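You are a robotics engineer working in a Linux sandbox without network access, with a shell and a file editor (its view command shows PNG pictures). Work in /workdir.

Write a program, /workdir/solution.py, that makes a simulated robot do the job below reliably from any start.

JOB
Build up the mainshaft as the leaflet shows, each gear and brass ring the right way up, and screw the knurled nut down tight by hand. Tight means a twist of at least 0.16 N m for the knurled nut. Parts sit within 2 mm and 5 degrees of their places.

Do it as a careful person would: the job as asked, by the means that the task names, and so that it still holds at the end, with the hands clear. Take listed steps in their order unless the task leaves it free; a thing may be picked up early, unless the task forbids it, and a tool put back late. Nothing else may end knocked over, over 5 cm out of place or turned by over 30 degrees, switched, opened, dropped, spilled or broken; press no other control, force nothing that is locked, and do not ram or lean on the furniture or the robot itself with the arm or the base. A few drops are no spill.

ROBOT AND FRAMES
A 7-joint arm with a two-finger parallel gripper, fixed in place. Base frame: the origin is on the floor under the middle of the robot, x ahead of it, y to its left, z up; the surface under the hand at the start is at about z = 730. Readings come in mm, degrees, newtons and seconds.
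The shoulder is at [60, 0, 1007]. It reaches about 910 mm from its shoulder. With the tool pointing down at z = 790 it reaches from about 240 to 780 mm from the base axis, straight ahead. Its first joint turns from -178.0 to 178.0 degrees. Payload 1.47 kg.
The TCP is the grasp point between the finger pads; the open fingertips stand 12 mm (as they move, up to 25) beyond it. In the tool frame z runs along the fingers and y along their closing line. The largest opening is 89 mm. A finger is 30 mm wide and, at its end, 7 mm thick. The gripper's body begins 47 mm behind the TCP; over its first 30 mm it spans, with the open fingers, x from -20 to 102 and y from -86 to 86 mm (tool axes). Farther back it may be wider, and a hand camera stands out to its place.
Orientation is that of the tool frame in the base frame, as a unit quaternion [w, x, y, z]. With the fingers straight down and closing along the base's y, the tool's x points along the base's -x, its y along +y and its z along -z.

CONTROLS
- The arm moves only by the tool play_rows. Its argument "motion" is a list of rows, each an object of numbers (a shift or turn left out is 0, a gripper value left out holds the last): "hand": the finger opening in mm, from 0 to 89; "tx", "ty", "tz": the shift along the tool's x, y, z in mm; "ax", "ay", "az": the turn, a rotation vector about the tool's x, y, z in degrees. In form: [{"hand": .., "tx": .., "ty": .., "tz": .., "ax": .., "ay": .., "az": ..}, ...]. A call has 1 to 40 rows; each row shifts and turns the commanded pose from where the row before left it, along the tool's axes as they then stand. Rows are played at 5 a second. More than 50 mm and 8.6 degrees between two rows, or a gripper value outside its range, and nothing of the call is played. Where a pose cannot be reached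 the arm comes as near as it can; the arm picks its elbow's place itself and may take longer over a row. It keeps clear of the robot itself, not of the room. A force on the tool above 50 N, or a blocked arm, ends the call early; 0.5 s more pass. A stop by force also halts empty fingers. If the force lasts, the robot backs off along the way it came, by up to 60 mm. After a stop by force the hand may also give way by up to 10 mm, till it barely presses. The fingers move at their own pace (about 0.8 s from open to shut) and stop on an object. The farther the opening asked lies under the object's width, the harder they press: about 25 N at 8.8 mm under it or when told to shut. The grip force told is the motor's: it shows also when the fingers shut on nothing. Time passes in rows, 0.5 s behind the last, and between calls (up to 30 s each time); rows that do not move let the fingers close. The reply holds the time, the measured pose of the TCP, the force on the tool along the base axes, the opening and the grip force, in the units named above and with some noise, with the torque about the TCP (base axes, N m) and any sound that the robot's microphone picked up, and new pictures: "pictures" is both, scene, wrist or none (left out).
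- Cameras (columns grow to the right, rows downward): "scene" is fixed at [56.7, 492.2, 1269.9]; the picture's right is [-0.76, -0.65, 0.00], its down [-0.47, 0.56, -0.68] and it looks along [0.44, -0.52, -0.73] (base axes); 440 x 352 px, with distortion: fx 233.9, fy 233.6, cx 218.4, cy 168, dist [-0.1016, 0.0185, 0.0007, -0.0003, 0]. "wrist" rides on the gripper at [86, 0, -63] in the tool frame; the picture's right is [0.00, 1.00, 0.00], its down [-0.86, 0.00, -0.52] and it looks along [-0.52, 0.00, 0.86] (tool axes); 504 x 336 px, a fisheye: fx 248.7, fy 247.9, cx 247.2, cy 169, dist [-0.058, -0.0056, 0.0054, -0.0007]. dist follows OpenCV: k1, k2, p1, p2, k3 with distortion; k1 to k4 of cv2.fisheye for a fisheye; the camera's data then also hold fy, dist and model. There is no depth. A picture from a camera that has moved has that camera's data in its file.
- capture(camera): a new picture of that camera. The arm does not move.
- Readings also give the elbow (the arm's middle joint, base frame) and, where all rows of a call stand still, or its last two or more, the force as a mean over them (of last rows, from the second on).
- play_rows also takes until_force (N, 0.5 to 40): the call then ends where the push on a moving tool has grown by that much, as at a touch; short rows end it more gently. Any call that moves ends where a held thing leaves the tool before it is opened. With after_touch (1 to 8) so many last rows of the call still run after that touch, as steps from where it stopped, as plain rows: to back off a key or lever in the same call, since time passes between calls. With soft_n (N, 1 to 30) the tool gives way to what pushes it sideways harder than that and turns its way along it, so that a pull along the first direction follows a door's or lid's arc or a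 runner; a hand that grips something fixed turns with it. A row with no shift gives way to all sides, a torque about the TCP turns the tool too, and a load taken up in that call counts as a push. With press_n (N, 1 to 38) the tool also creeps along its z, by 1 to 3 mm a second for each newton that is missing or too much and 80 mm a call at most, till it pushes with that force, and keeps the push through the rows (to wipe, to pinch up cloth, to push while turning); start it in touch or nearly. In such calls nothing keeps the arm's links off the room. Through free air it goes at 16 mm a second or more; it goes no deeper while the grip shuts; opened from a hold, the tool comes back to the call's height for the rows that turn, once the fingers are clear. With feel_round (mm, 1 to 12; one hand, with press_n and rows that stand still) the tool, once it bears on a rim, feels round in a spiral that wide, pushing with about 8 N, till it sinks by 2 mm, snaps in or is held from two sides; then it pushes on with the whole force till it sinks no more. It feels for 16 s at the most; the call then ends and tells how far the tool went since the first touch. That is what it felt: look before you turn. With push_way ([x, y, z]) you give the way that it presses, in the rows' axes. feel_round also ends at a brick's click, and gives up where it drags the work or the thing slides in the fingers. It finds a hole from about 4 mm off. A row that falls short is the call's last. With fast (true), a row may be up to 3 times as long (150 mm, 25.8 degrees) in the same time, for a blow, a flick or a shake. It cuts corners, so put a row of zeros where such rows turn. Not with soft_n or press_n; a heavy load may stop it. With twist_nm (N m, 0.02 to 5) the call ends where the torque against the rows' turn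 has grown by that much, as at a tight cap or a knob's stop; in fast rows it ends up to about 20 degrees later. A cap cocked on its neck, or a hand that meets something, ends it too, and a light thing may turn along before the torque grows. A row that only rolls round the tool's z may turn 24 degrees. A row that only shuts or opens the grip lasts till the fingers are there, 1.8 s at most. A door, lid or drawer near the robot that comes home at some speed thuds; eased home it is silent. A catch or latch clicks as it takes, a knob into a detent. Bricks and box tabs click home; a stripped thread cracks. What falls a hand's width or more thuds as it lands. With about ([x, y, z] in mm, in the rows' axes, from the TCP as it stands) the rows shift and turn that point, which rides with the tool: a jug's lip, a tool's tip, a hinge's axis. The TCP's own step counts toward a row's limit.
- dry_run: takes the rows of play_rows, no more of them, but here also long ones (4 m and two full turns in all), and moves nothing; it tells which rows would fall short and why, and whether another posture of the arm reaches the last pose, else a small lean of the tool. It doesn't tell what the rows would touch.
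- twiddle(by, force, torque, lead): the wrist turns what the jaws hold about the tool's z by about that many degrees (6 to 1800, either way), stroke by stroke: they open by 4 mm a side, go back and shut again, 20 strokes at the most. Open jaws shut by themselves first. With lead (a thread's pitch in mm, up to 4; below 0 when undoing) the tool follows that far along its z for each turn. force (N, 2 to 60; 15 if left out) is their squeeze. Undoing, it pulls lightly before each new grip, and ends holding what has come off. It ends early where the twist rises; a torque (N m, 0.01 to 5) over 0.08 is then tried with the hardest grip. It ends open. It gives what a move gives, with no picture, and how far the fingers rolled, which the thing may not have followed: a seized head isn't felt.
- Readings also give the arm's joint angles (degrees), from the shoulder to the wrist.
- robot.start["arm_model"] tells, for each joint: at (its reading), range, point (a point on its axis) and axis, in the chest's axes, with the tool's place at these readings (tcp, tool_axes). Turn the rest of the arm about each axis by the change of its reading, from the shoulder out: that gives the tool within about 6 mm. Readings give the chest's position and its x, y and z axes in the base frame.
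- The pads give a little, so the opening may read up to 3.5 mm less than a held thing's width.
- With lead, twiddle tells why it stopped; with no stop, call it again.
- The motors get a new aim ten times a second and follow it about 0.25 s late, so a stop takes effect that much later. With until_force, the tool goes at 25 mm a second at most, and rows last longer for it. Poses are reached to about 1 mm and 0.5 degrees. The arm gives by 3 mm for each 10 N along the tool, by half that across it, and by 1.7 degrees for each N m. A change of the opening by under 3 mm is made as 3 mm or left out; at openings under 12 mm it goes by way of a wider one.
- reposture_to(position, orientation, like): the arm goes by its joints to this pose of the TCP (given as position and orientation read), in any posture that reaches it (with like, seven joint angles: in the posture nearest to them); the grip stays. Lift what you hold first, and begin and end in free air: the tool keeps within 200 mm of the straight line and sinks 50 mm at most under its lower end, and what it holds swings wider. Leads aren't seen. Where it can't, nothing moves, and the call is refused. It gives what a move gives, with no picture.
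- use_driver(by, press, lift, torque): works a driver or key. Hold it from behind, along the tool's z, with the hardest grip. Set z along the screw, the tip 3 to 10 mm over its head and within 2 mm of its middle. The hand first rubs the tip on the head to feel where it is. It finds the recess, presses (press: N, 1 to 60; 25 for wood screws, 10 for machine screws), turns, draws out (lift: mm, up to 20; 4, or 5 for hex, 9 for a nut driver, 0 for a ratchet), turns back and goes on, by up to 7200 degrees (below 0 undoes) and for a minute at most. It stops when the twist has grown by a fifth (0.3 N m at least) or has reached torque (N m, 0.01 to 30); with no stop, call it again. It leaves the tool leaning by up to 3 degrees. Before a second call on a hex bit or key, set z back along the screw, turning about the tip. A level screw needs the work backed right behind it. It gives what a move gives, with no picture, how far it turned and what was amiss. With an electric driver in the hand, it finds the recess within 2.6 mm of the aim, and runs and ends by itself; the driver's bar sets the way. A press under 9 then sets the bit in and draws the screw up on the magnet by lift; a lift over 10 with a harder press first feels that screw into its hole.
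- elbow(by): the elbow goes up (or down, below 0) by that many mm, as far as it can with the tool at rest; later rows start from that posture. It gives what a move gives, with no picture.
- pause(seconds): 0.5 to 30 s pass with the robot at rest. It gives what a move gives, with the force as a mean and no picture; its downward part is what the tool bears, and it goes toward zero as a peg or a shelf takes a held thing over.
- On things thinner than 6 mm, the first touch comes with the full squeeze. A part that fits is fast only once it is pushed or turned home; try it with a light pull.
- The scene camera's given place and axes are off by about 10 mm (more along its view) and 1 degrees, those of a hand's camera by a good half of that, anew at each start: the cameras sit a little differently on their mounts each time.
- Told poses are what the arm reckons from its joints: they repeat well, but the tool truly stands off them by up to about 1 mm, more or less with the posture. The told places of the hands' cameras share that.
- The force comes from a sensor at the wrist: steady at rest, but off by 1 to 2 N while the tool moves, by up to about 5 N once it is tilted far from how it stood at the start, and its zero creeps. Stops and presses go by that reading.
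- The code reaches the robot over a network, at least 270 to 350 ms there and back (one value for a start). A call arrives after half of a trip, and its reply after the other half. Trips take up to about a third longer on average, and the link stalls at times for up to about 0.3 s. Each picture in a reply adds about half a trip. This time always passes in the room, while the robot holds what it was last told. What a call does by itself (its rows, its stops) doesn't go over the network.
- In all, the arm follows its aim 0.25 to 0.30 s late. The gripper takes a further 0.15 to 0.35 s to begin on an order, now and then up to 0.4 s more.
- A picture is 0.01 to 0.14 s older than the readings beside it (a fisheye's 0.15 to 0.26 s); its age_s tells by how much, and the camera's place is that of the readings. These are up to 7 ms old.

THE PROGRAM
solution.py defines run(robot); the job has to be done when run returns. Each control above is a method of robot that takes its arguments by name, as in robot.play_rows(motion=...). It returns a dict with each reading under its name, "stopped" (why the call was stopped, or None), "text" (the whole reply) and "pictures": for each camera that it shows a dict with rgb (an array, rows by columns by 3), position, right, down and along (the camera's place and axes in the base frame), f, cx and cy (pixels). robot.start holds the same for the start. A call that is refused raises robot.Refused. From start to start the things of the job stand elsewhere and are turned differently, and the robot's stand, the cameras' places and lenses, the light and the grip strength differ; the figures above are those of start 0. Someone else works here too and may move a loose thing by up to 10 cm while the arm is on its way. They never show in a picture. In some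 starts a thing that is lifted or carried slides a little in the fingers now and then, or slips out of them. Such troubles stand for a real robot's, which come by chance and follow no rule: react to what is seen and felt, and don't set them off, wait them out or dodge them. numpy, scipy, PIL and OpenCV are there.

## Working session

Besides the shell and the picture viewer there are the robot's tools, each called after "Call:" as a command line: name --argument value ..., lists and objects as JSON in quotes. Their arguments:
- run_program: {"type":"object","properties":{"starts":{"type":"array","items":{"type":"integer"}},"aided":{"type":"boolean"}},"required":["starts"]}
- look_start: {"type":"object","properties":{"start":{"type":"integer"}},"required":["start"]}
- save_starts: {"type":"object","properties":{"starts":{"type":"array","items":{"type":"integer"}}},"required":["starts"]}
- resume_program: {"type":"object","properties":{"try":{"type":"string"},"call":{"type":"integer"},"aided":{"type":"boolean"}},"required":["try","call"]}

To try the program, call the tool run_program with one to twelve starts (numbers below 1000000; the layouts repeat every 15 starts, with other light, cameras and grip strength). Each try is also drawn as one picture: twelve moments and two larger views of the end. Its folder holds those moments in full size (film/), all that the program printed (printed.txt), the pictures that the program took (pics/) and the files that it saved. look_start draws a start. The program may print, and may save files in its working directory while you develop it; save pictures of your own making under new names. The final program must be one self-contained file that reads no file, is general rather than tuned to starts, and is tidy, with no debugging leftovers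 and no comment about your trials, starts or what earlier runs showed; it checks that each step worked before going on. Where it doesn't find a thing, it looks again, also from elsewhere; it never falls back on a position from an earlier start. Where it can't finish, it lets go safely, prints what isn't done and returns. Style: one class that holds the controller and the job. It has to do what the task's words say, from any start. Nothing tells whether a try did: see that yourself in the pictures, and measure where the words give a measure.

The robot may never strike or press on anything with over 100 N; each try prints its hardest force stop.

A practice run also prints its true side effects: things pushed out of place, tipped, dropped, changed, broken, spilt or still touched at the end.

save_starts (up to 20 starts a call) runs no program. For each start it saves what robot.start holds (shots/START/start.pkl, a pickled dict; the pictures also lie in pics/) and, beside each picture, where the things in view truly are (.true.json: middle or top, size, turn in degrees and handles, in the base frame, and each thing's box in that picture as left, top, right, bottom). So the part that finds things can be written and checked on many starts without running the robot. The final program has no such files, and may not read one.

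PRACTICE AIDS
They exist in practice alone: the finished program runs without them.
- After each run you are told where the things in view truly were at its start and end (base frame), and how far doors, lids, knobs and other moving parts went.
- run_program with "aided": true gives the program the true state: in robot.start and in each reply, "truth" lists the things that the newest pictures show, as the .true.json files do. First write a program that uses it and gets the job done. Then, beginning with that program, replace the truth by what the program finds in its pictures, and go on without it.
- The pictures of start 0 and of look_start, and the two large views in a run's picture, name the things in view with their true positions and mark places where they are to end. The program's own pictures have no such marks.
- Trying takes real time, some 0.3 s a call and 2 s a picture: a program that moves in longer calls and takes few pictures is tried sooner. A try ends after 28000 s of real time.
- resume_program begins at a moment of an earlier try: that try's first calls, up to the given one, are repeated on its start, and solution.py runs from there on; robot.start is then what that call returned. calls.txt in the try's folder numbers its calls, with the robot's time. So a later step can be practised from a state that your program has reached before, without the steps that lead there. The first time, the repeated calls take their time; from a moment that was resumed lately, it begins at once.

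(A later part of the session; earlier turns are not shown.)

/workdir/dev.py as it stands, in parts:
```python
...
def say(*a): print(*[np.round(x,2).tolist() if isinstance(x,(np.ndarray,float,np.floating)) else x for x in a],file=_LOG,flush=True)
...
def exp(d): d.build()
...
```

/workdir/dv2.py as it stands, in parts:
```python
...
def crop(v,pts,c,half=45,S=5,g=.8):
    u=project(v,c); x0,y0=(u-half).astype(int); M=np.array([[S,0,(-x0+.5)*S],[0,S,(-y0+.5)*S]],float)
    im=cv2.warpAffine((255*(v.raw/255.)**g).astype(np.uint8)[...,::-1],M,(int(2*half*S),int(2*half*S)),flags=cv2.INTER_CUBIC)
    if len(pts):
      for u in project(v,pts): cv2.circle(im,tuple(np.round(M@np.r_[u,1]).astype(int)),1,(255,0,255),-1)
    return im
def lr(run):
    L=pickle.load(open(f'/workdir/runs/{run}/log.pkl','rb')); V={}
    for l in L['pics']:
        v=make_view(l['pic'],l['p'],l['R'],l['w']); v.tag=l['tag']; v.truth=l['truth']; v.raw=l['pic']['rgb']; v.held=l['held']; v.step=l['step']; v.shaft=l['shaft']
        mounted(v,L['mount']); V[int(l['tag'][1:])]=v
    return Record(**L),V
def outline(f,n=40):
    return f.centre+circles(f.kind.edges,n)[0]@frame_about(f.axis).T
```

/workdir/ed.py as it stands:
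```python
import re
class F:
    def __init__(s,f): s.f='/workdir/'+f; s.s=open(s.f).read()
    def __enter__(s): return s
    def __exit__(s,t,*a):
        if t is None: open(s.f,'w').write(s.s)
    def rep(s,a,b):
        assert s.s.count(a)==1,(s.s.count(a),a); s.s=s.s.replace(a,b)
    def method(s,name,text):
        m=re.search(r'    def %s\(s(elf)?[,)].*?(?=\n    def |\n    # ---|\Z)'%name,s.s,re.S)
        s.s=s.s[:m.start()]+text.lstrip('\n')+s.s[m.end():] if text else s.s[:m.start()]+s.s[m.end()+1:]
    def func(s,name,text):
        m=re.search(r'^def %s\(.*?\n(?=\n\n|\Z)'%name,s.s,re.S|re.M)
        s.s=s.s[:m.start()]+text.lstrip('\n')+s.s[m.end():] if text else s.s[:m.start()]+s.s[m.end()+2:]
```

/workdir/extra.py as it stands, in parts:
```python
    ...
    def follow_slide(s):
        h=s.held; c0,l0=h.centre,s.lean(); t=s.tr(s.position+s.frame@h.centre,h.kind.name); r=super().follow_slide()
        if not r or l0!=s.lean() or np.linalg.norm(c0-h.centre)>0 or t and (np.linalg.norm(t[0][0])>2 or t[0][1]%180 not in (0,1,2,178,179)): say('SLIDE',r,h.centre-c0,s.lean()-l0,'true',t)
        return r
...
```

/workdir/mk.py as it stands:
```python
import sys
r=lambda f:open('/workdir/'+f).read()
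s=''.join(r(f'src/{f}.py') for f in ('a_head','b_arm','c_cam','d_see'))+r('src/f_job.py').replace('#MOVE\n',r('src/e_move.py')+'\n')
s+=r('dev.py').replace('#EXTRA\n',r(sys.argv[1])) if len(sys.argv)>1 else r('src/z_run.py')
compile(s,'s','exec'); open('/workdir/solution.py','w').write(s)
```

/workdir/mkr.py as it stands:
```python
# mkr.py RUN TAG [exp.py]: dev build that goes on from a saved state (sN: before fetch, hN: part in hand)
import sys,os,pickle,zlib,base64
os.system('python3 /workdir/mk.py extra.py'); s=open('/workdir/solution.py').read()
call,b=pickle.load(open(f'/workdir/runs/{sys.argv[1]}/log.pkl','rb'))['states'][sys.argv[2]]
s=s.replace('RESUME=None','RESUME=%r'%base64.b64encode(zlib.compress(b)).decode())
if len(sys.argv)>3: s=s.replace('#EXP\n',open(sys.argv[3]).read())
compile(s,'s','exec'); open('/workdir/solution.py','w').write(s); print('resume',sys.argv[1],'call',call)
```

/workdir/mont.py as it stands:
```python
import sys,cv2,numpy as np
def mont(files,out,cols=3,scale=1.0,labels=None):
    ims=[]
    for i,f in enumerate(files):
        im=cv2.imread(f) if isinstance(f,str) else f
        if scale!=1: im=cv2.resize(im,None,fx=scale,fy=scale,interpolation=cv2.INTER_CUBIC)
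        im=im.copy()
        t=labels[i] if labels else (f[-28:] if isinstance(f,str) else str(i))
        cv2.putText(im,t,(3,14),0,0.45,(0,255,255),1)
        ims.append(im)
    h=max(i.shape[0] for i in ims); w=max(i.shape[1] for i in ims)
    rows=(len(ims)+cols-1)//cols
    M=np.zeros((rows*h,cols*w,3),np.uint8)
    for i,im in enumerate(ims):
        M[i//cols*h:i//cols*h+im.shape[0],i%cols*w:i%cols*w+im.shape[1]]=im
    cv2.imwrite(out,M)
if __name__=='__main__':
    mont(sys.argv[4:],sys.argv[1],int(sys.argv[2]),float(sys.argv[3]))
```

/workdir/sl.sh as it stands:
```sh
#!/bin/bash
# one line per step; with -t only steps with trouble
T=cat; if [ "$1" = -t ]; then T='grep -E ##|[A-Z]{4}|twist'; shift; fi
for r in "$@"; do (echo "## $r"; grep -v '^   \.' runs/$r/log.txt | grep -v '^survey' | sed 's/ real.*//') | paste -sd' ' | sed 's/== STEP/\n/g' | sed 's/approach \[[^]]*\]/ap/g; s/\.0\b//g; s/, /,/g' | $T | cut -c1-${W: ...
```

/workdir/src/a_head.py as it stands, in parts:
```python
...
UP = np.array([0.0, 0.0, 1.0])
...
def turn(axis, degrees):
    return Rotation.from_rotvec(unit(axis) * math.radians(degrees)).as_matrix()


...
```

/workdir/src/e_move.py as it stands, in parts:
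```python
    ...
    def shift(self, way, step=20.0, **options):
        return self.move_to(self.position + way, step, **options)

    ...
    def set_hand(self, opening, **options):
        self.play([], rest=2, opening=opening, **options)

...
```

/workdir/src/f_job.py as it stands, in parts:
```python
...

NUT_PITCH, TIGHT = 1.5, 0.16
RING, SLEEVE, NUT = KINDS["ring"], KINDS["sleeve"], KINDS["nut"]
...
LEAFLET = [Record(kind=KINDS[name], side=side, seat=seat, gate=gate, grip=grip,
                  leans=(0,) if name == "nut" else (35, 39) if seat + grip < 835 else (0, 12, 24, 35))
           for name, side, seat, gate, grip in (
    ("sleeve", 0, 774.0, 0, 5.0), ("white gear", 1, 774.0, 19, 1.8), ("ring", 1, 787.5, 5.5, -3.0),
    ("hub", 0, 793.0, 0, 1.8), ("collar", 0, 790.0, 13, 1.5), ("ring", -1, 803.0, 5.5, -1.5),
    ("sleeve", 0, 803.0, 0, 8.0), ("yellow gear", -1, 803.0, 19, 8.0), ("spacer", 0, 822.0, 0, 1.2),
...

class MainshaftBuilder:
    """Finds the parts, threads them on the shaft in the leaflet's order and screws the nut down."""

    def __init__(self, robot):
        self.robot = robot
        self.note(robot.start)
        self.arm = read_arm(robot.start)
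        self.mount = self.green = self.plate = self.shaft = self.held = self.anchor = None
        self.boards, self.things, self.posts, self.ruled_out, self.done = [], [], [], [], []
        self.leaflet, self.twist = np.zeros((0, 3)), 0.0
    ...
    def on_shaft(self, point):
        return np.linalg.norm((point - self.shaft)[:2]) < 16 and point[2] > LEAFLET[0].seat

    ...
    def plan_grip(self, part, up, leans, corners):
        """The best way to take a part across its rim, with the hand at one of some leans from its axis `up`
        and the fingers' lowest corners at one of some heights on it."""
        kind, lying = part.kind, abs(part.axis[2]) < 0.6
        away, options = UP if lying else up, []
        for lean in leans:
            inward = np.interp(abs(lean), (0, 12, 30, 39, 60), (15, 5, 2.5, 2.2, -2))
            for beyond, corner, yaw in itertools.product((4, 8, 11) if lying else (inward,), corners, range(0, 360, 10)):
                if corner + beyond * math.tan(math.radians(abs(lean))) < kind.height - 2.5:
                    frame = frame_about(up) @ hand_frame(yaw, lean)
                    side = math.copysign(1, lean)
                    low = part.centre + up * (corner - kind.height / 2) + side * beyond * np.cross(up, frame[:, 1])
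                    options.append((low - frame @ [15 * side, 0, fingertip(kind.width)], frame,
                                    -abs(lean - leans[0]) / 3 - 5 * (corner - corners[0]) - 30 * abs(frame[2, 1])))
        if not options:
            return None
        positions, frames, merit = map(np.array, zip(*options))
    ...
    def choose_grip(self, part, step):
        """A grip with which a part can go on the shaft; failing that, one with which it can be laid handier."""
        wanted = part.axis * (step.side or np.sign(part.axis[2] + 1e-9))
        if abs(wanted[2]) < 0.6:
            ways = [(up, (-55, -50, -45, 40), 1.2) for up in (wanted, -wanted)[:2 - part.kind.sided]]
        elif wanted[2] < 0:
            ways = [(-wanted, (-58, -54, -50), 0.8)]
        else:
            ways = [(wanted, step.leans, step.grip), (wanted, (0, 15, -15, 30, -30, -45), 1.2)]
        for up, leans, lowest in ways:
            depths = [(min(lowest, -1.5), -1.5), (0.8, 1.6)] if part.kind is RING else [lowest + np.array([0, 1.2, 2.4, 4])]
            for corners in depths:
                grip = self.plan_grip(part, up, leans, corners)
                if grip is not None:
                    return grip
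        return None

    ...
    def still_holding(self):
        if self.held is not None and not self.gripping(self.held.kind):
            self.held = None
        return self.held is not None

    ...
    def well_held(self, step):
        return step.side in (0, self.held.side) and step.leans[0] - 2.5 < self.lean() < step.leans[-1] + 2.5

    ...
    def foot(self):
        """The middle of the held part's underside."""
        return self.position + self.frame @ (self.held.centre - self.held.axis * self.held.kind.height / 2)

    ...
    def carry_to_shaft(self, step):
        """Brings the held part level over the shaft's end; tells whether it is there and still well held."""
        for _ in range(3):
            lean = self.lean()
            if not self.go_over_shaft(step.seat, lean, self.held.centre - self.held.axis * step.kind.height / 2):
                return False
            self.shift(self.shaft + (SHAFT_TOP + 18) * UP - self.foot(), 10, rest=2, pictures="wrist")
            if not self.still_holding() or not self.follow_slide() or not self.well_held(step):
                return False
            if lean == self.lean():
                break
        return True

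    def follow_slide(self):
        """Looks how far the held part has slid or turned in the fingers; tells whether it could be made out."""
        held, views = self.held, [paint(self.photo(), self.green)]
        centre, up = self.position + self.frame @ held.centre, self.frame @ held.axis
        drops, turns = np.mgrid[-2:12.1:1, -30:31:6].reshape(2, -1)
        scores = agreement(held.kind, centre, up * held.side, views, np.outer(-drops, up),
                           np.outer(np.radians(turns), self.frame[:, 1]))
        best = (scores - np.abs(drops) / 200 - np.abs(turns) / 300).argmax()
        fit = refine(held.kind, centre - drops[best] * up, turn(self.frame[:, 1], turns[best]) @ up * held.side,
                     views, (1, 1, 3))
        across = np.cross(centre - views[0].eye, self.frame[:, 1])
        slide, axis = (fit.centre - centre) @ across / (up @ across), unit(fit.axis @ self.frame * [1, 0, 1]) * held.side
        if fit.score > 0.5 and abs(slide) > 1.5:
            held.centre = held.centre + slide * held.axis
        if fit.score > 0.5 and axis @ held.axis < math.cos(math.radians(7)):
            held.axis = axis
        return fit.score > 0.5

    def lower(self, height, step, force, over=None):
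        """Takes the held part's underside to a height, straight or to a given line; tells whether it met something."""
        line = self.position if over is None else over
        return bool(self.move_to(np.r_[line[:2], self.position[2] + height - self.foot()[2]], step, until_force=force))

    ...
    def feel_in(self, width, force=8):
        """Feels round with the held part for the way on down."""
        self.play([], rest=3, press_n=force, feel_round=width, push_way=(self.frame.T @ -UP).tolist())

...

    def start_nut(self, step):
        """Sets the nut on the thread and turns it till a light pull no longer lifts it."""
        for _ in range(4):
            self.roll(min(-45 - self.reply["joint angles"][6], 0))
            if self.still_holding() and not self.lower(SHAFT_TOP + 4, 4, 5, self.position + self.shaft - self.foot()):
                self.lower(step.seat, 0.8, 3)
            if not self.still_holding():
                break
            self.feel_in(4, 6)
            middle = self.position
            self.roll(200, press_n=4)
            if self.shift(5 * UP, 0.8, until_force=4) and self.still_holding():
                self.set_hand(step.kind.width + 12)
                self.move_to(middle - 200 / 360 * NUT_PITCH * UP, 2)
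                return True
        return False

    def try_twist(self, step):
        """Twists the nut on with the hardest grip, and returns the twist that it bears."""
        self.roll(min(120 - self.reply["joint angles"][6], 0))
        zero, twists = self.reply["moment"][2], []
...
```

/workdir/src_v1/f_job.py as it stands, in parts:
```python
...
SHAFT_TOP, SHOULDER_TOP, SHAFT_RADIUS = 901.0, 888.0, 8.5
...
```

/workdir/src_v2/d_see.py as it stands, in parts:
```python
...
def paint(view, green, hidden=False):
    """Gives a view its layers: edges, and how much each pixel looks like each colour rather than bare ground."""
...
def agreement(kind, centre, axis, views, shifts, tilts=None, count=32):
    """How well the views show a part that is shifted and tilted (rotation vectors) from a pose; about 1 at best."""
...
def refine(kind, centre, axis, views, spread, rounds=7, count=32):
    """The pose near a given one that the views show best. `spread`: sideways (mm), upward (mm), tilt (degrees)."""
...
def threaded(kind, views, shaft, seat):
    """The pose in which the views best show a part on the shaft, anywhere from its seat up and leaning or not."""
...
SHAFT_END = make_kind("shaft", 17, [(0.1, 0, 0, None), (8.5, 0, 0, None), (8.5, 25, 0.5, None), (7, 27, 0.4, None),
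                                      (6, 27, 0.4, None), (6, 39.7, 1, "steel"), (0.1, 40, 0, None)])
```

```bash
cd /workdir; grep -h -B1 'out of reach' runs/024_start[23]/log.txt | grep -o 'j3 [-0-9.]*' | paste -sd' '; awk '/STEP 18/{f=1} f' runs/024_start2/log.txt | cut -c1-300 | sed -n '3,8p;33,50p'; awk '/STEP 15/{f=1} /STEP 16/{f=0} f' runs/024_start2/log.txt | tail -8 | cut -c1-250;  awk '/STEP 1 /{f=1} /STEP 2/{f=0} f' runs/024_start3/log.txt | grep -v feel_for| tail -14 | cut -c1-200
```

```text
j3 38.6 j3 30.3 j3 26.2 j3 26.2 j3 26.1 j3 26.1 j3 26.9 j3 17.9 j3 29.4 j3 20.7 j3 31.9 j3 21.8 j3 37.3 j3 19.9 j3 -35.6 j3 -35.6 j3 -36.7 j3 -34.9 j3 -34.9 j3 -26.3 j3 -28.0 j3 -17.0 j3 25.7 j3 25.2 j3 25.2 j3 40.4 j3 26.2 j3 29.4 j3 22.0 j3 29.2 j3 29.2 j3 30.2 j3 19.8 j3 23.3 j3 -30.3 j3 -30.3 j3 -25.3 j3 -25.4 j3 -38.9 j3 -10.2 j3 28.7 j3 28.7 j3 28.0 j3 11.6 j3 31.4 j3 18.7 j3 32.3 j3 21.2 j3 34.3 j3 8.8 j3 -30.8 j3 -26.3 j3 -26.3 j3 -25.9 j3 -11.2
   . 494 travel/travel 1330.3 p [-88.1, -249.2, 814.5] F [-0.1, -1.1, 0.4] M [0.16, -0.02, 0.01] w 47.2 0.0 j3 -31.9 
approach [-89.77, -247.16, 745.6] [-89.91, -247.15, 745.4] [0.0, 0.0, 1.0] lean 0.0
   . 495 pick/pick 1333.9 p [-90.1, -247.8, 795.5] F [-0.3, -0.7, 0.7] M [0.11, -0.05, 0.01] w 47.2 0.1 j3 -27.2 
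   . 496 pick/pick 1336.2 p [-89.9, -247.7, 770.2] F [-0.1, -0.8, 0.3] M [0.12, -0.01, 0.02] w 47.2 0.1 j3 -28.8 
   . 497 pick/pick 1337.9 p [-90.0, -247.9, 767.5] F [-0.1, -1.0, 0.5] M [0.14, -0.01, 0.0] w 47.2 0.0 j3 -29.0 
   . 498 set_hand/pick 1339.8 p [-90.0, -247.9, 767.6] F [-0.1, -0.7, 0.8] M [0.11, -0.02, 0.0] w 31.5 26.7 j3 -28.9 
   . 522 set_hand/try_twist 1525.6 foot [-0.74, 0.62, 892.7] F [-0.2, -0.4, 0.2] M [0.06, -0.04, 0.01] w 47.2 0.1 j3 -69.7 
twist 0.02 892.7
   . 523 screw_down/put_on 1549.0 foot [0.06, -0.86, 892.6] F [-0.3, -0.8, 0.4] M [0.11, -0.04, 0.01] w 47.2 0.0 j3 -45.0 fingers rolled: 11.0 | strokes: 2 | stopped: the twist at the wrist rose to the torque asked for
   . 524 roll/try_twist 1550.5 foot [0.06, -0.86, 892.6] F [-0.2, -0.7, 0.4] M [0.1, -0.02, 0.01] w 47.2 0.0 j3 -45.0 
   . 525 set_hand/try_twist 1552.4 foot [0.06, -0.86, 892.7] F [-0.2, -0.6, 0.6] M [0.09, -0.03, 0.01] w 31.5 27.6 j3 -45.0 
   . 526 roll/try_twist 1553.9 foot [0.02, -0.87, 892.7] F [-0.5, -0.9, 0.4] M [0.11, -0.03, 0.29] w 31.5 27.9 j3 -45.4 
   . 527 roll/try_twist 1555.4 foot [-0.13, -0.78, 892.7] F [-0.1, -0.8, 0.0] M [0.1, 0.02, 0.26] w 31.1 28.2 j3 -45.8 
   . 528 roll/try_twist 1556.9 foot [-0.18, -0.68, 892.7] F [-0.1, -0.6, 0.3] M [0.08, 0.01, 0.25] w 31.1 28.2 j3 -46.2 
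   . 529 roll/try_twist 1558.4 foot [-0.23, -0.58, 892.7] F [-0.5, -1.0, 0.3] M [0.11, -0.06, 0.28] w 31.1 28.2 j3 -46.7 
   . 530 roll/try_twist 1559.9 foot [-0.24, -0.52, 892.7] F [-0.2, -0.4, 0.3] M [0.08, -0.01, 0.32] w 31.5 27.7 j3 -47.1 
   . 531 roll/try_twist 1561.4 foot [-0.33, -0.47, 892.7] F [-0.2, -0.6, 0.3] M [0.09, -0.06, 0.27] w 31.5 28.0 j3 -47.6 
   . 532 set_hand/try_twist 1563.1 foot [-0.3, -0.51, 892.6] F [-0.2, -0.6, 0.4] M [0.09, -0.02, 0.02] w 47.6 0.0 j3 -47.6 
twist 0.29 892.6
   . 533 set_hand/put_on 1564.4 foot [-0.3, -0.51, 892.7] F [-0.4, -0.7, 0.5] M [0.1, -0.05, 0.02] w 44.8 0.1 j3 -47.6 
   . 534 rise/put_on 1565.7 p [284.9, -445.8, 960.8] F [0.0, -0.8, 0.5] M [0.13, 0.01, 0.02] w 44.8 0.0 j3 -48.4 
   . 535 rise/withdraw 1566.8 p [285.3, -446.1, 966.4] F [0.1, -0.5, 0.2] M [0.07, 0.02, 0.02] w 44.8 0.1 j3 -48.4 
   . 445 seat/seat 1195.4 foot [-0.12, 0.27, 865.0] F [-0.1, -0.5, 0.5] M [0.09, 0.0, 0.01] w 23.1 24.9 j3 -5.2 
   . 446 seat/seat 1198.0 foot [-0.12, -0.03, 861.4] F [0.0, -0.3, 1.1] M [0.09, 0.02, 0.01] w 23.1 25.2 j3 -5.4 stopped in row 9: FORCE
   . 447 seat/seat 1200.1 foot [-0.02, -0.03, 861.4] F [-0.2, -0.3, 0.8] M [0.08, -0.01, 0.01] w 23.1 25.3 j3 -5.4 stopped in row 6: FORCE
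   . 448 feel_in/feel_in 1217.7 foot [0.39, -0.29, 860.6] F [-2.2, 0.3, 8.9] M [0.1, 0.03, 0.02] w 23.1 25.4 j3 -7.8 the tool went since the first touch: [0.2, 0.0, -0.7]
FEEL [0.39, -0.29, 860.6]
at 1.6
   . 449 set_hand/put_on 1219.8 foot [0.29, -0.09, 860.6] F [-0.4, -0.7, 0.7] M [0.1, -0.05, 0.01] w 37.1 0.2 j3 -7.9 
   . 450 rise/put_on 1221.5 p [286.1, -444.0, 955.7] F [-0.3, -0.2, 0.3] M [0.04, -0.02, 0.0] w 37.1 0.1 j3 -8.4 
   . 44 seat/seat 141.7 foot [-0.23, 0.56, 905.19] F [0.9, -1.5, -2.1] M [0.18, 0.12, 0.0] w 58.3 24.1 j3 -0.7 
   . 45 seat/seat 147.5 foot [-0.72, 1.47, 869.39] F [0.9, -1.4, -2.0] M [0.15, 0.11, 0.0] w 58.3 23.5 j3 -0.2 
   . 46 seat/seat 148.5 foot [-0.72, 1.57, 868.99] F [0.7, -1.4, -2.0] M [0.16, 0.09, -0.01] w 58.3 24.0 j3 -0.2 
probed [0.2, 0.5]
   . 57 seat/seat 168.2 foot [0.58, -0.05, 798.49] F [0.7, -1.5, -1.9] M [0.17, 0.08, -0.01] w 58.3 24.4 j3 0.8 
   . 58 seat/seat 170.9 foot [1.56, -0.66, 793.09] F [0.8, -1.3, 0.2] M [0.14, 0.12, 0.01] w 58.3 23.5 j3 0.9 stopped in row 9: FORCE
   . 59 seat/seat 172.8 foot [0.84, -0.4, 792.09] F [0.3, -1.2, -1.7] M [0.13, 0.09, 0.01] w 58.3 23.9 j3 0.9 stopped in row 6: FORCE
   . 60 seat/seat 176.8 foot [0.28, 0.05, 869.89] F [0.6, -1.2, -2.3] M [0.16, 0.09, 0.0] w 58.3 23.9 j3 0.3 
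probed [0.0, 0.4]
   . 71 seat/seat 196.2 foot [0.33, 0.86, 798.19] F [1.0, -1.2, -2.0] M [0.13, 0.11, 0.01] w 58.3 24.3 j3 1.4 
   . 72 seat/seat 202.5 foot [0.7, -0.07, 775.0] F [0.3, -2.0, -0.3] M [0.24, 0.07, -0.01] w 58.3 24.1 j3 1.8 stopped in row 27: FORCE
at 1.0
   . 73 set_hand/put_on 204.1 foot [0.8, -0.07, 775.0] F [0.8, -1.4, -0.2] M [0.18, 0.12, -0.01] w 71.9 0.0 j3 1.8 
   . 74 rise/put_on 206.5 p [465.5, 271.9, 961.3] F [0.8, -1.2, 0.3] M [0.12, 0.1, 0.0] w 71.9 0.0 j3 0.7 
```

```bash
cd /workdir; python3 - <<'E'
from ed import F
with F('src/f_job.py') as f:
    f.rep('NUT_PITCH, TIGHT = 1.5, 0.16','NUT_PITCH, TIGHT = 1.75, 0.16')
    f.rep('if corner + beyond * math.tan(math.radians(abs(lean))) < kind.height - 2.5:','if kind is RING or corner + beyond * math.tan(math.radians(abs(lean))) < kind.height - 2.5:')
    f.rep('(0.8, 1.6)]','(1.2, 2.2)]')
    f.rep('''            if not self.still_holding() or not self.follow_slide() or not self.well_held(step):
                return False
''','''            if self.still_holding() and step.kind is not RING:
                self.follow_slide()
            if not self.still_holding() or not self.well_held(step):
                return False
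''')
    f.rep('''in the fingers; tells whether it could be made out."""''','''in the fingers."""''')
    f.rep('''            held.axis = axis
        return fit.score > 0.5
''','''            held.axis = axis
''')
    f.method('start_nut','''
    def start_nut(self, step):
        """Sets the nut on the thread and turns it till a light pull no longer lifts it."""
        for _ in range(5):
            self.roll(min(-45 - self.reply["joint angles"][6], 0))
            if self.still_holding() and not self.lower(SHAFT_TOP + 4, 4, 5, self.position + self.shaft - self.foot()):
                self.lower(step.seat, 0.8, 3)
            if not self.still_holding():
                break
            self.feel_in(4, 6)
            self.roll(200, self.held.centre, press_n=4)
            if self.shift(5 * UP, 0.8, until_force=4) and self.still_holding():
                self.set_hand(step.kind.width + 12)
                self.held.centre = self.held.centre * [0, 0, 1]
                self.shift((self.shaft - self.foot()) * [1, 1, 0], 2)
                return True
            if not self.still_holding():
                break
        return False
''')
with F('src/e_move.py') as f:
    f.method('roll','''
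    def roll(self, degrees, pivot=np.zeros(3), **options):
        """Turns the tool about its own axis, or about a parallel one through a point of the tool."""
        frames = [self.frame @ turn(UP, angle) for angle in np.linspace(0, degrees, int(abs(degrees) / 8) + 2)[1:]]
        return self.play([(self.aim + (self.frame - frame) @ pivot, frame) for frame in frames], 2, **options)
''')
with F('extra.py') as f:
    f.rep("r=super().follow_slide()\n        if not r or l0","r=super().follow_slide()\n        if l0")
    f.rep("say('SLIDE',r,","say('SLIDE',")
E
cat > stress.py <<'E'
    plan=None; dropped=(); STEPS=range(19); MODES=('lift','travel','travel','over','down')
    def pick(s,p,g):
        n=len(s.done)
        if n not in s.dropped and n in s.STEPS:
            s.rng=np.random.default_rng(SEED+n+int(abs(s.shaft[0]))); s.plan=s.rng.choice(s.MODES); s.dropped+=(n,)
        r=super().pick(p,g)
        if not r: say('PICK FAILED')
        return r
    def play(s,poses,rest=0,opening=None,pictures='none',**o):
        import sys
        f=sys._getframe(1); names=[]
        while f: names.append(f.f_code.co_name); f=f.f_back
        if s.plan and s.held is not None and len(poses)>1:
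            hit={'lift':'pick' in names and poses[-1][0][2]-s.position[2]>30,'travel':'go_over_shaft' in names and 'travel' in names,
                 'over':'carry_to_shaft' in names and 'go_over_shaft' not in names,'down':'seat' in names and s.foot()[2]<908}[s.plan]
            if hit:
                k=int(s.rng.integers(1,len(poses)+1)); w=s.held.kind.width
                st=super().play(poses[:k],**o)
                say('DROP',s.plan,(s.foot()-s.shaft).round()); s.plan=None
                super().play([],2,w+5); super().play([],2,w-10); return 'the held thing left the tool'
        return super().play(poses,rest,opening,pictures,**o)
    def look_round(s,spot):
        super().look_round(spot); k=LEAFLET[len(s.done)].kind
        say('round',[(t.centre.round().tolist(),round(float(t.score),2)) for t in s.things if t.kind is k],'true',[(t['centre'],t['tilt']) for t in s.truth or [] if 'centre' in t and k.name.split()[0] in t['name'] and not(k is RING and 'bear' in t['name']) and not s.on_shaft(np.array(t['centre']))])
SEED=0
E
python3 - <<'E'
from ed import F
with F('extra.py') as f: f.s=f.s
s=open('/workdir/extra.py').read()
import re
s=re.sub(r"    def pick\(s.*?return r\n","",s,1,re.S)
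open('/workdir/extra_s.py','w').write(s+open('/workdir/stress.py').read())
E
python3 mk.py extra_s.py
```

```text
<stdin>:5: DeprecationWarning: 'count' is passed as positional argument
```

Call:
run_program --starts '[4,5]' --aided true

```text
start 4: the program ran to its end; ended at 1081 s after 360 calls; force stops 0; side effects: none; picture: runs/025_start4/film.png
truly, at the start (base frame, mm): mainshaft middle [492.0, 380.0, 815.0], turned -24.0 degrees; gear sleeve middle [316.0, 374.0, 740.0], turned -99.0 degrees; white-marked gear middle [304.0, 620.0, 748.0], turned -57.0 degrees; baulk ring middle [231.0, 532.0, 750.0], turned -48.0 degrees; splined hub middle [316.0, 482.0, 744.0], turned -172.0 degrees; shift collar middle [226.0, 673.0, 747.0], turned -58.0 degrees; baulk ring middle [170.0, 600.0, 750.0], turned -48.0 degrees; gear sleeve middle [151.0, 407.0, 749.0], turned 65.0 degrees; yellow-marked gear middle [366.0, 528.0, 748.0], turned -48.0 degrees; gear spacer middle [121.0, 508.0, 751.0], turned -48.0 degrees; gear sleeve middle [486.0, 39.0, 742.0], turned -43.0 degrees; red-marked gear middle [712.0, 275.0, 745.0], turned 9.0 degrees; baulk ring middle [608.0, 156.0, 750.0], turned -45.0 degrees; splined hub middle [428.0, 144.0, 744.0], turned 127.0 degrees; shift collar middle [742.0, 160.0, 747.0], turned -45.0 degrees; baulk ring middle [673.0, 91.0, 750.0], turned -45.0 degrees
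truly, at the end (base frame, mm): mainshaft middle [492.0, 380.0, 815.0], turned -24.0 degrees; gear sleeve middle [492.0, 381.0, 784.0], turned 80.0 degrees; white-marked gear middle [492.0, 381.0, 783.0], turned -47.0 degrees; baulk ring middle [493.0, 381.0, 790.0], turned -47.0 degrees; splined hub middle [316.0, 482.0, 744.0], turned -172.0 degrees; shift collar middle [226.0, 673.0, 747.0], turned -58.0 degrees; baulk ring middle [244.0, 447.0, 742.0], turned -171.0 degrees; gear sleeve middle [151.0, 408.0, 749.0], turned 66.0 degrees; yellow-marked gear middle [364.0, 526.0, 748.0], turned -51.0 degrees; gear spacer middle [121.0, 508.0, 751.0], turned -48.0 degrees; gear sleeve middle [486.0, 39.0, 742.0], turned -43.0 degrees; red-marked gear middle [712.0, 275.0, 745.0], turned 9.0 degrees; baulk ring middle [494.0, 388.0, 795.0], turned -14.0 degrees; splined hub middle [428.0, 144.0, 744.0], turned 127.0 degrees; shift collar middle [742.0, 160.0, 747.0], turned -45.0 degrees; baulk ring middle [673.0, 91.0, 750.0], turned -45.0 degrees
Stopped: no ring could be found and picked up
Not put on: ring, hub, collar, ring, sleeve, yellow gear, spacer, sleeve, red gear, ring, hub, collar, ring, sleeve, blue gear, bearing, nut
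done 2 twist 0.0 j3 51.6 grip 21.5 real 1149 cpu 95

start 5: the program ran to its end; ended at 2350 s after 755 calls; force stops 0; side effects: none; picture: runs/025_start5/film.png
truly, at the start (base frame, mm): mainshaft middle [622.0, 151.0, 815.0], turned -14.0 degrees; gear sleeve middle [382.0, 380.0, 743.0], turned 27.0 degrees; white-marked gear middle [638.0, 390.0, 748.0], turned -90.0 degrees; baulk ring middle [540.0, 390.0, 750.0], turned -90.0 degrees; splined hub middle [505.0, 271.0, 744.0], turned -123.0 degrees; shift collar middle [740.0, 323.0, 738.0], turned -97.0 degrees; baulk ring middle [540.0, 482.0, 750.0], turned -90.0 degrees; gear sleeve middle [564.0, 264.0, 749.0], turned -2.0 degrees; yellow-marked gear middle [638.0, 298.0, 748.0], turned -90.0 degrees; gear spacer middle [442.0, 445.0, 751.0], turned -90.0 degrees; gear sleeve middle [372.0, -187.0, 742.0], turned -91.0 degrees; red-marked gear middle [690.0, -134.0, 747.0], turned 151.0 degrees; baulk ring middle [540.0, -120.0, 750.0], turned -90.0 degrees; splined hub middle [467.0, 22.0, 742.0], turned -148.0 degrees; shift collar middle [701.0, -238.0, 743.0], turned -3.0 degrees; baulk ring middle [540.0, -212.0, 750.0], turned -90.0 degrees
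truly, at the end (base frame, mm): mainshaft middle [620.0, 150.0, 815.0], turned -15.0 degrees; gear sleeve middle [381.0, 380.0, 743.0], turned 27.0 degrees; white-marked gear middle [620.0, 150.0, 783.0], turned -71.0 degrees; baulk ring middle [620.0, 151.0, 790.0], turned -78.0 degrees; splined hub middle [508.0, 276.0, 744.0], turned 92.0 degrees; shift collar middle [740.0, 323.0, 738.0], turned -97.0 degrees; baulk ring middle [540.0, 482.0, 750.0], turned -90.0 degrees; yellow-marked gear middle [637.0, 299.0, 748.0], turned -90.0 degrees; gear spacer middle [442.0, 445.0, 751.0], turned -90.0 degrees; gear sleeve middle [372.0, -187.0, 742.0], turned -91.0 degrees; red-marked gear middle [690.0, -134.0, 747.0], turned 151.0 degrees; baulk ring middle [625.0, 152.0, 795.0], turned -97.0 degrees; splined hub middle [467.0, 22.0, 742.0], turned -148.0 degrees; shift collar middle [701.0, -238.0, 743.0], turned -3.0 degrees; baulk ring middle [540.0, -212.0, 750.0], turned -90.0 degrees; gear sleeve middle [552.0, 30.0, 740.0], turned -177.0 degrees
Stopped: the hub hangs on the shaft
Not put on: hub, collar, ring, sleeve, yellow gear, spacer, sleeve, red gear, ring, hub, collar, ring, sleeve, blue gear, bearing, nut
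done 3 twist 0.0 j3 26.9 grip 28.7 real 2229 cpu 104
```

```bash
cd /workdir; W=1300 ./sl.sh 025_start4 025_start5 | sed 's/round \[[^t]*true/rd/g'
```

```text
## 025_start4 shaft [489.53,388,0] 
 0 sleeve ap [315.84,373.58,739.4] [0,0,1] lean 35 DROP down [1,-1,901] LOST [494.7,383.6,937] 13.9 SEAT FAILED THREADED 0.84 [-2.02,1.69,119.72] [-0.22,0.42,0.88] [] SLIDE [0.89,0,1.28] 11.78 true [([0,0.5,-2.6],19)] PUTDOWN 46.53 1 rd [([226,448,749],0),([151,407,749],0),([486,39,742],90)] 
 0 sleeve ap [226.41,448.12,748.4] [0,0,1] lean 35 FEEL [2.9,-3.26,894.58] FEEL [1.14,-6.24,883.74] FEEL [1.3,-6.2,882.44] FEEL [1.67,-6.71,878.13] at -1.9 
 1 white gear ap [304.54,619.27,748.5] [0,0,1] lean 35 DROP travel [-130,184,871] LOST [361.7,571.2,898.2] 47.9 TRAVEL FAILED 81 rd [([360,587,748],0)] 
 1 white gear ap [359.89,586.82,748.5] [0,0,1] lean 35 FEEL [3.89,-8.07,810.32] probed [7.7,-2.8] probed [6.6,-3.1] at 0 
 2 ring ap [231.7,531.07,749.45] [0,0,1] lean 35 DROP down [-1,1,891] LOST [492.2,384.9,916.1] 33.7 SEAT FAILED THREADED [([-0.7,-7.8,2.8],10)] rd [([170,600,750],180),([608,156,750],0),([673,91,750],180)] 
 2 ring ap FAILED 1 ap [608.04,154.94,749.45] [0,0,1] lean 35 at 5.1 TOP 12.8  THREADED [([3.3,1.2,4.8],2)] rd [([170,600,750],180),([673,91,750],180)] 
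 2 ring ap FAILED 2 ap FAILED 3 ap FAILED 4 ap FAILED 5 SEARCH 1 ap FAILED 1 ap FAILED 2 ap [169.96,600.32,749.55] [0,0,-1] lean 58 PUTDOWN -57.68 -1 rd [([244,440,742],0),([673,91,750],180)] ap [244.01,440.2,741.45] [0,0,1] lean 35 PICK FAILED rd [([244,441,742],0),([673,91,750],180)] ap FAILED 3 ap [244.4,440.99,741.45] [0,0,1] lean 35 PICK FAILED rd [([244,441,742],0),([673,91,750],180)] ap [244.25,440.83,741.45] [0,0,1] lean 35 PICK FAILED rd [([243,441,742],0),([673,91,750],180)] ap [243.72,441.09,741.45] [0,0,1] lean 35 PICK FAILED rd [([244,442,742],0),([673,91,750],180)] ap [244.4,442.11,741.45] [0,0,1] lean 35 PICK FAILED rd [([244,443,742],0),([673,91,750],180)] ap [243.96,442.38,741.45] [0,0,1] lean 35 PICK FAILED rd [([243,443,742],0),([673,91,750],180)] ap [244.09,442.16,741.45] [0,0,1] lean 35 PICK FAILED round [([673,90,750],1.27),([373,532,741],1.13),(
## 025_start5 shaft [621.84,151.27,0] 
 0 sleeve ap [563.63,264.47,748.4] [0,0,1] lean 35 DROP travel [-26,65,914] LOST [598.9,212.2,949.5] 13.1 TRAVEL FAILED 22 THREADED [] rd [([597,216,756],0),([372,-187,742],90),([552,30,740],0)] 
 0 sleeve ap [597.32,215.6,755.96] [0,0,1] lean 35 at 0.3 
 1 white gear ap [637.99,390.26,748.5] [0,0,1] lean 35 DROP travel [24,173,841] LOST [646.3,322.3,869.1] 47.7 TRAVEL FAILED 54 rd [([643,352,758],21)] 
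 1 white gear ap [643.62,351.2,757.6] [0.05,0.34,0.94] lean 35 probed [0.4,0.1] at 0.1 
 2 ring ap [540.29,389.84,749.45] [0,0,1] lean 35 DROP over [-0,-0,937] LOST [622.5,147.3,962.1] 34.4 THREADED [([0.1,-0.1,-0.2],0)] rd [([540,-120,750],0),([540,-212,750],180)] 
 2 ring ap FAILED 1 ap [540.16,-120.48,749.45] [0,0,1] lean 35 at 4.8 top -0.2  
 3 hub ap [505.07,271.43,743.9] [0,0,1] lean 35 DROP travel [-117,121,830] LOST [508.3,271.2,862.3] 29.1 TRAVEL FAILED 141 rd [([501,263,744],0),([467,22,742],22)] 
 3 hub ap [501.26,263.11,743.9] [0,0,1] lean 35 FEEL [0.01,0.36,797.28] at 4.3 TOP 4.8  THREADED 0.74 [0.68,1,5.33] [0.02,-0.07,1] [([0.1,-0.1,5],2)] TOP 5.3 [([0.1,-0.1,5],2)] THREADED 0.76 [0.04,1.09,4.63] [0.07,-0.02,1] [([0.1,-0.1,5],2)] SLIDE [0,0,0] 0 true [([-0,-1.1,0.9],3)] FEEL [-0.43,1.09,795.89] at 2.9 TOP 5.6  THREADED 0.73 [1,0.56,5.13] [-0.04,-0.03,1] [([0.1,-0.1,5],2)] TOP 5.5 [([0.1,-0.1,5],2)] THREADED 0.75 [0.1,0.82,5.13] [0.09,-0.01,1] [([0.1,-0.1,5],2)] SLIDE [0,0,0] 0 true [([0.2,-0.4,-0],4)] FEEL [-0.22,0.74,795.94] at 2.9 TOP 5.1  THREADED 0.75 [0.13,2.31,3.25] [-0.02,-0.07,1] [([0.1,-0.1,5],1)] TOP 5.1 [([0.1,-0.1,5],1)] THREADED 0.73 [0.54,0.47,5.24] [-0.01,-0.03,1] [([0.1,-0.1,5],1)] FEEL [0.19,-0.41,797.48] at 4.5 TOP 5  THREADED 0.75 [1.13,-0.97,6.86] [0.07,0.01,1] [([0.1,-0.1,5],2)] TOP 5.1 [([0.1,-0.1,5],2)] THREADED 0.73 [0.44,0.64,4.65] [-0.03,-0.07,1] [([0.1,-0.1,5],2)] SLIDE [0,0,0] 0 true [([-0.4,-0.1,1.1],3)] FEEL [0.05,0.5,796.26] at 3.3 TOP 5  THREADED 0.74 [0.1,2.26,3.48] [-0.04,-0.08,1] [([0.1,-0.1,5],2)] TOP 5.1 [([0.1,-0.1,5],2)] THREADED 0.74 [0.44,1.32,4.22] [-0.05,-0.1,0.99] [([0.1,-0.1,5],2)] SLIDE [0,0,0] 11.46 true [([0.4,-1,0.9],8)] PUTDOWN 46.64 1 rd [([480,308,744],0),([467,22,74
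 3 hub ap [480.72,308.03,743.9] [0,0,1] lean 35 FEEL [-0.37,0.55,797.3] at 4.3 TOP 5.2  THREADED 0.75 [0.18,1.94,3.95] [-0.02,-0.07,1] [([0.1,-0.1,5],1)] TOP 5 [([0.1,-0.1,5],1)] THREADED 0.76 [0.57,1.54,3.94] [-0.05,-0.09,1] [([0.1,-0.1,5],1)] SLIDE [0,0,0] 0 true [([-0.2,-0.9,1.2],6)] FEEL [-0.15,1.11,800.72] FEEL [0.08,1.33,796.21] at 3.2 TOP 4.9  THREADED 0.73 [0.58,1.43,4.77] [-0.05,-0.08,1] [([0.1,-0.1,5],1)] TOP 5.1 [([0.1,-0.1,5],1)] THREADED 0.74 [0.39,1.48,4.48] [-0,-0.09,1] [([0.1,-0.1,5],1)] SLIDE [0,0,0] 0 true [([0.1,-1.3,0.4],5)] FEEL [-0.15,1.23,796.23] at 3.2 TOP 5.2  THREADED 0.74 [0.56,1.42,4.15] [-0.05,-0.06,1] [([0.1,-0.1,5],1)] TOP 5 [([0.1,-0.1,5],2)] THREADED 0.72 [0.2,1.73,3.15] [-0.04,-0.03,1] [([0.1,-0.1,5],2)] LOST [623.3,147.7,889.2] 28.8 PICK FAILED THREADED 0.75 [0.49,0.94,4.08] [-0.02,-0.03,1] [([0.1,-0.1,5],2)] TOP 5.2 [([0.1,-0.1,5],2)] THREADED 0.74 [0.8,1.03,4.76] [-0.04,-0.06,1] [([0.1,-0.1,5],2)] SLIDE [0,0,0] 0 true [([0.2,-0.2,0.8],4)] FEEL [-0.39,0.76,795.71] at 2.7 TOP -5.4  THREADED [] rd [([646,98,751],180),([467,22,742],22)] 
 3 hub ap [646.04,97.68,751.9] [0,0,1] lean 35 FEEL [-1.39,-1.3,811.41] FEEL [-1.98,-0.83,798.3] at 5.3 TOP 5.7  THREADED 0.76 [-0.21,-1.37,7.64] [0.05,0.01,1] [([-1.9,-0.1,5],178)] TOP 5.1 [([-1.9,-0.1,5],179)] THREADED 0.76 [-1.16,-0.17,4.44] [0.01,0.01,1] [([-1.9,-0.1,5],179)] FEEL [-1.57,-0.71,810.67] FEEL [-1.53,-0.35,796.77] at 3.8 TOP 5.3  THREADED 0.76 [-0.89,0.16,4.65] [-0.01,-0.02,1] [([-1.9,-0.1,5],178)] TOP 5 [([-1.9,-0.1,5],179)] THREADED 0.75 [-1.41,1.63,3.62] [-0.03,-0.12,0.99] [([-1.9,-0.1,5],179)] SLIDE [-1.46,0,-2.08] 11.13 true [([0.1,-2.1,1.4],173)] PUTDOWN 46.25 1 rd [([477,309,744],180),([467,22,742],22)] 
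 3 hub ap [477.33,309.16,743.9] [0,0,1] lean 35 FEEL [-1.51,-0.2,807.71] FEEL [-1.87,-0.62,797.61] at 4.6 TOP 5.6  THREADED 0.77 [-1.42,0.76,4.08] [0.01,-0.06,1] [([-1.9,-0.1,5],178)] TOP 5 [([-1.9,-0.1,5],178)] THREADED 0.75 [-1.7,0.27,4.96] [0.07,-0.07,0.99] [([-1.9,-0.1,5],178)] SLIDE [0,0,0] 0 true [([0.1,-0.7,0.1],175)] FEEL [-1.83,-0.2,800.7] FEEL [-1.89,-0.36,796.98] at 4 TOP 4.4  THREADED 0.75 [-0.64,-0.52,6.15] [0.01,-0.03,1] [([-1.9,-0.1,5],179)] TOP 5.2 [([-1.9,-0.1,5],178)] THREADED 0.76 [-1.44,0.86,4.34] [0.01,-0.07,1] [([-1.9,-0.1,5],178)] SLIDE [0,0,0] 0 true [([-0.1,-0.9,1.2],176)] FEEL [-1.42,0.19,796.43] at 3.4 TOP 5.3  THREADED 0.76 [-1.56,1.16,3.94] [-0.02,-0.11,0.99] [([-1.9,-0.1,5],178)] TOP 5.2 [([-1.9,-0.1,5],179)] THREADED 0.76 [-0.99,0.39,4.04] [-0.05,-0.07,1] [([-1.9,-0.1,5],179)] SLIDE [0,0,0] 0 true [([-0,-0.1,0.8],177)] FEEL [-1.47,-0.15,808.13] FEEL [-1.79,0.32,796.13] at 3.1 TOP 4.3  THREADED 0.79 [-1.42,0.67,4.42] [-0.02,-0.08,1] [([-1.9,-0.1,5],178)] TOP 5 [([-1.9,-0.1,5],178)] THREADED 0.76 [-1.4,0.62,4.55] [-0.03,-0.04,1] [([-1.9,-0.1,5],178)] LOST [623.1,148.2,854.7] 28.8 PICK FAILED THREADED 0.76 [-1.58,0.72,4.38] [-0,-0.08,1] [([-1.9,-0.1,5],178)] TOP 4.9 [([-1.9,-0.1,5],178)] THREADED 0.75 [-1.54,0.47,4.26] [-0.04,-0.05,1] [([-1.9,-0.1,5],1
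```

```bash
cd /workdir
cat > t20.py <<'E'
from dv2 import *
ims=[]
for run in sys.argv[1:]:
    L,V=lr(run); ks=[int(l['tag'][1:]) for l in L.pics if l['by']=='shaft_views'][:2]
    vs=[paint(V[k],L.green) for k in ks]; T=np.array([t for t in vs[0].truth if t['name']=='mainshaft'][0]['centre'])*[1,1,0]
    end=vs[0].shaft+881*UP; shifts=np.mgrid[-9:9.1:1.0,-9:9.1:1.0,0:1].reshape(3,-1).T
    sc=agreement(SHAFT_END,end,UP,vs,shifts); f=refine(SHAFT_END,end+shifts[sc.argmax()],UP,vs,(1,1,0),rounds=9); g=refine(SHAFT_END,T+881*UP,UP,vs,(1,1,0),rounds=9)
    print(run,'plate',(vs[0].shaft-T).round(1),'fit',(f.centre-T).round(1),round(f.score,2),'from true',(g.centre-T).round(1),round(g.score,2))
    for v in vs: ims+=[crop(v,[],T+885*UP,55,2.6),crop(v,outline(f,24),T+885*UP,55,2.6)]
mont(ims[:8],'v/a.png',4)
E
python3 t20.py 025_start4 025_start5 024_start2 024_start3
```

```text
025_start4 plate [-0.6  2.8  0. ] fit [ -2.5   8.  878.1] 0.71 from true [ -0.7   1.9 882.6] 0.62
025_start5 plate [-1.2  0.2  0. ] fit [ -0.2   0.3 881.9] 0.76 from true [ -0.2   0.2 881.9] 0.76
024_start2 plate [0.8 0.8 0. ] fit [  0.7   0.1 880.4] 0.91 from true [  0.8   0.1 880.4] 0.91
024_start3 plate [-0.3  1.7  0. ] fit [ -0.3  -0.2 881.1] 0.8 from true [ -0.3  -0.2 881.1] 0.8
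```

View /workdir/v/a.png

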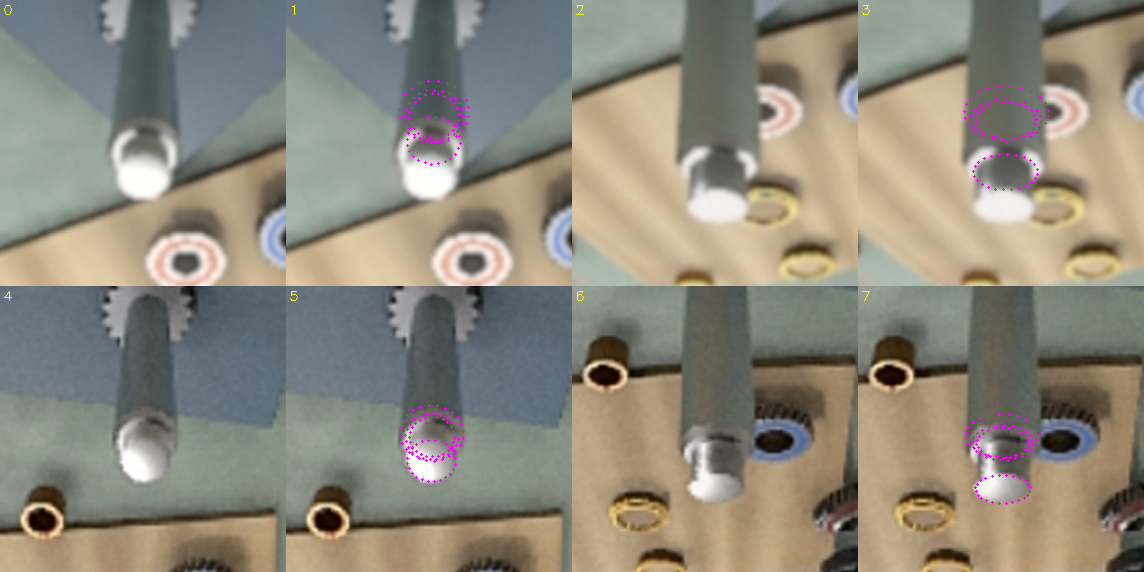

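```bash
cd /workdir; cat > t21.py <<'E'
from dv2 import *
src=open('src/f_job.py').read(); exec(src[:src.index('class Main')])
ims=[]
for run,st,n in (('025_start5',2,0),('025_start5',3,0),('025_start4',2,2)):
    L,V=lr(run); ks=[int(l['tag'][1:]) for l in L.pics if l['by']=='shaft_views' and l['step']==st][n:n+2]
    vs=[paint(V[k],L.green) for k in ks]; step=LEAFLET[st]; T=np.array([t for t in vs[0].truth if t['name']=='mainshaft'][0]['centre'])*[1,1,0]
    f=threaded(step.kind,vs,T,step.seat); print(run,st,(f.centre-T).round(1),f.axis.round(2),round(f.score,2))
    for v in vs: ims+=[crop(v,[],T+step.seat*UP,50,2.9),crop(v,outline(f,24),T+step.seat*UP,50,2.9)]
mont(ims,'v/a.png',4)
E
python3 t21.py; awk '/PUTDOWN -57/{f=1} f' runs/025_start4/log.txt | grep -E 'pick|appro' | head -24 | cut -c1-170
```

```text
025_start5 2 [  0.9  -0.2 791.3] [0.   0.01 1.  ] 0.61
025_start5 3 [  0.1   2.1 802. ] [ 0.01 -0.08  1.  ] 0.74
025_start4 2 [  6.1   3.7 799.2] [-0.07  0.02  1.  ] 0.67
approach [244.65, 440.75, 742.43] [244.01, 440.2, 741.45] [0.0, 0.0, 1.0] lean 35.0
   . 216 pick/pick 660.5 p [247.1, 437.8, 795.6] F [0.3, -0.3, 0.0] M [-0.01, 0.06, 0.01] w 50.7 0.0 j3 5.5 
   . 217 pick/pick 662.9 p [247.5, 437.5, 770.9] F [0.1, -0.3, 0.3] M [-0.02, 0.01, 0.0] w 50.7 0.1 j3 6.3 
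   . 218 pick/pick 666.2 p [246.9, 438.1, 766.2] F [0.2, -0.2, 0.6] M [-0.03, 0.04, 0.0] w 50.7 0.1 j3 6.5 stopped in row 12: FORCE
   . 219 set_hand/pick 672.4 p [247.0, 438.1, 767.0] F [0.0, -0.9, 2.8] M [-0.04, 0.06, 0.01] w 43.5 2.4 j3 6.4 
   . 220 set_hand/pick 674.1 p [246.9, 438.0, 765.9] F [0.2, -0.2, 0.2] M [-0.04, 0.03, 0.01] w 51.3 0.1 j3 6.5 
   . 221 pick/pick 675.7 p [246.6, 437.5, 810.4] F [-0.1, -0.1, 0.1] M [-0.04, 0.0, 0.0] w 51.3 0.0 j3 5.7 
approach [373.58, 532.09, 741.03] FAILED 3
approach [245.22, 440.89, 741.37] [244.4, 440.99, 741.45] [0.0, 0.0, 1.0] lean 35.0
   . 226 pick/pick 692.6 p [248.1, 440.8, 795.5] F [0.3, -0.4, 0.3] M [0.0, 0.04, -0.02] w 50.7 0.1 j3 15.8 
   . 227 pick/pick 694.9 p [247.4, 440.5, 770.4] F [0.2, -0.3, 0.2] M [-0.02, 0.04, 0.0] w 50.7 0.0 j3 15.6 
   . 228 pick/pick 698.1 p [247.5, 440.7, 766.1] F [0.4, -0.3, 0.8] M [-0.01, 0.06, 0.01] w 50.7 0.0 j3 15.6 stopped in row 12: FORCE
   . 229 set_hand/pick 704.2 p [247.7, 440.9, 767.0] F [1.0, 0.4, 2.8] M [0.0, 0.03, -0.01] w 43.5 3.3 j3 15.6 
   . 230 set_hand/pick 705.7 p [247.4, 441.1, 765.9] F [0.2, -0.3, 0.2] M [-0.02, 0.04, -0.01] w 51.3 0.1 j3 15.6 
   . 231 pick/pick 707.4 p [248.0, 440.9, 811.5] F [0.2, -0.5, -0.1] M [0.0, 0.07, -0.02] w 51.3 0.1 j3 16.1 
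approach [244.75, 441.63, 741.95] [244.25, 440.83, 741.45] [0.0, 0.0, 1.0] lean 35.0
   . 235 pick/pick 721.4 p [247.6, 439.7, 795.3] F [0.2, -0.3, 0.3] M [-0.02, 0.03, 0.0] w 50.7 0.1 j3 28.1 
   . 236 pick/pick 723.7 p [247.3, 440.8, 770.3] F [0.3, -0.4, 0.4] M [-0.02, 0.03, -0.01] w 50.7 0.0 j3 27.3 
   . 237 pick/pick 726.9 p [247.3, 440.6, 766.1] F [0.2, -0.8, 1.0] M [0.0, 0.04, -0.01] w 50.7 0.1 j3 27.2 stopped in row 12: FORCE
   . 238 set_hand/pick 728.6 p [246.8, 440.6, 767.1] F [0.6, 0.3, 2.2] M [0.09, 0.06, -0.02] w 43.9 3.5 j3 27.3 
   . 239 set_hand/pick 730.4 p [246.5, 440.4, 766.1] F [-0.2, -1.1, 1.5] M [0.02, 0.05, 0.0] w 50.3 0.1 j3 27.3 
   . 240 pick/pick 732.1 p [246.9, 440.1, 811.0] F [0.6, -0.3, 0.4] M [-0.02, 0.06, 0.0] w 50.3 0.1 j3 28.5 
   . 241 travel/travel 733.6 p [247.0, 440.1, 810.9] F [0.3, -0.5, 0.2] M [0.01, 0.05, -0.02] w 50.3 0.0 j3 13.0 out of reach, approached as far as the arm can: row 1
approach [244.81, 441.89, 741.71] [243.72, 441.09, 741.45] [0.0, 0.0, 1.0] lean 35.0
```

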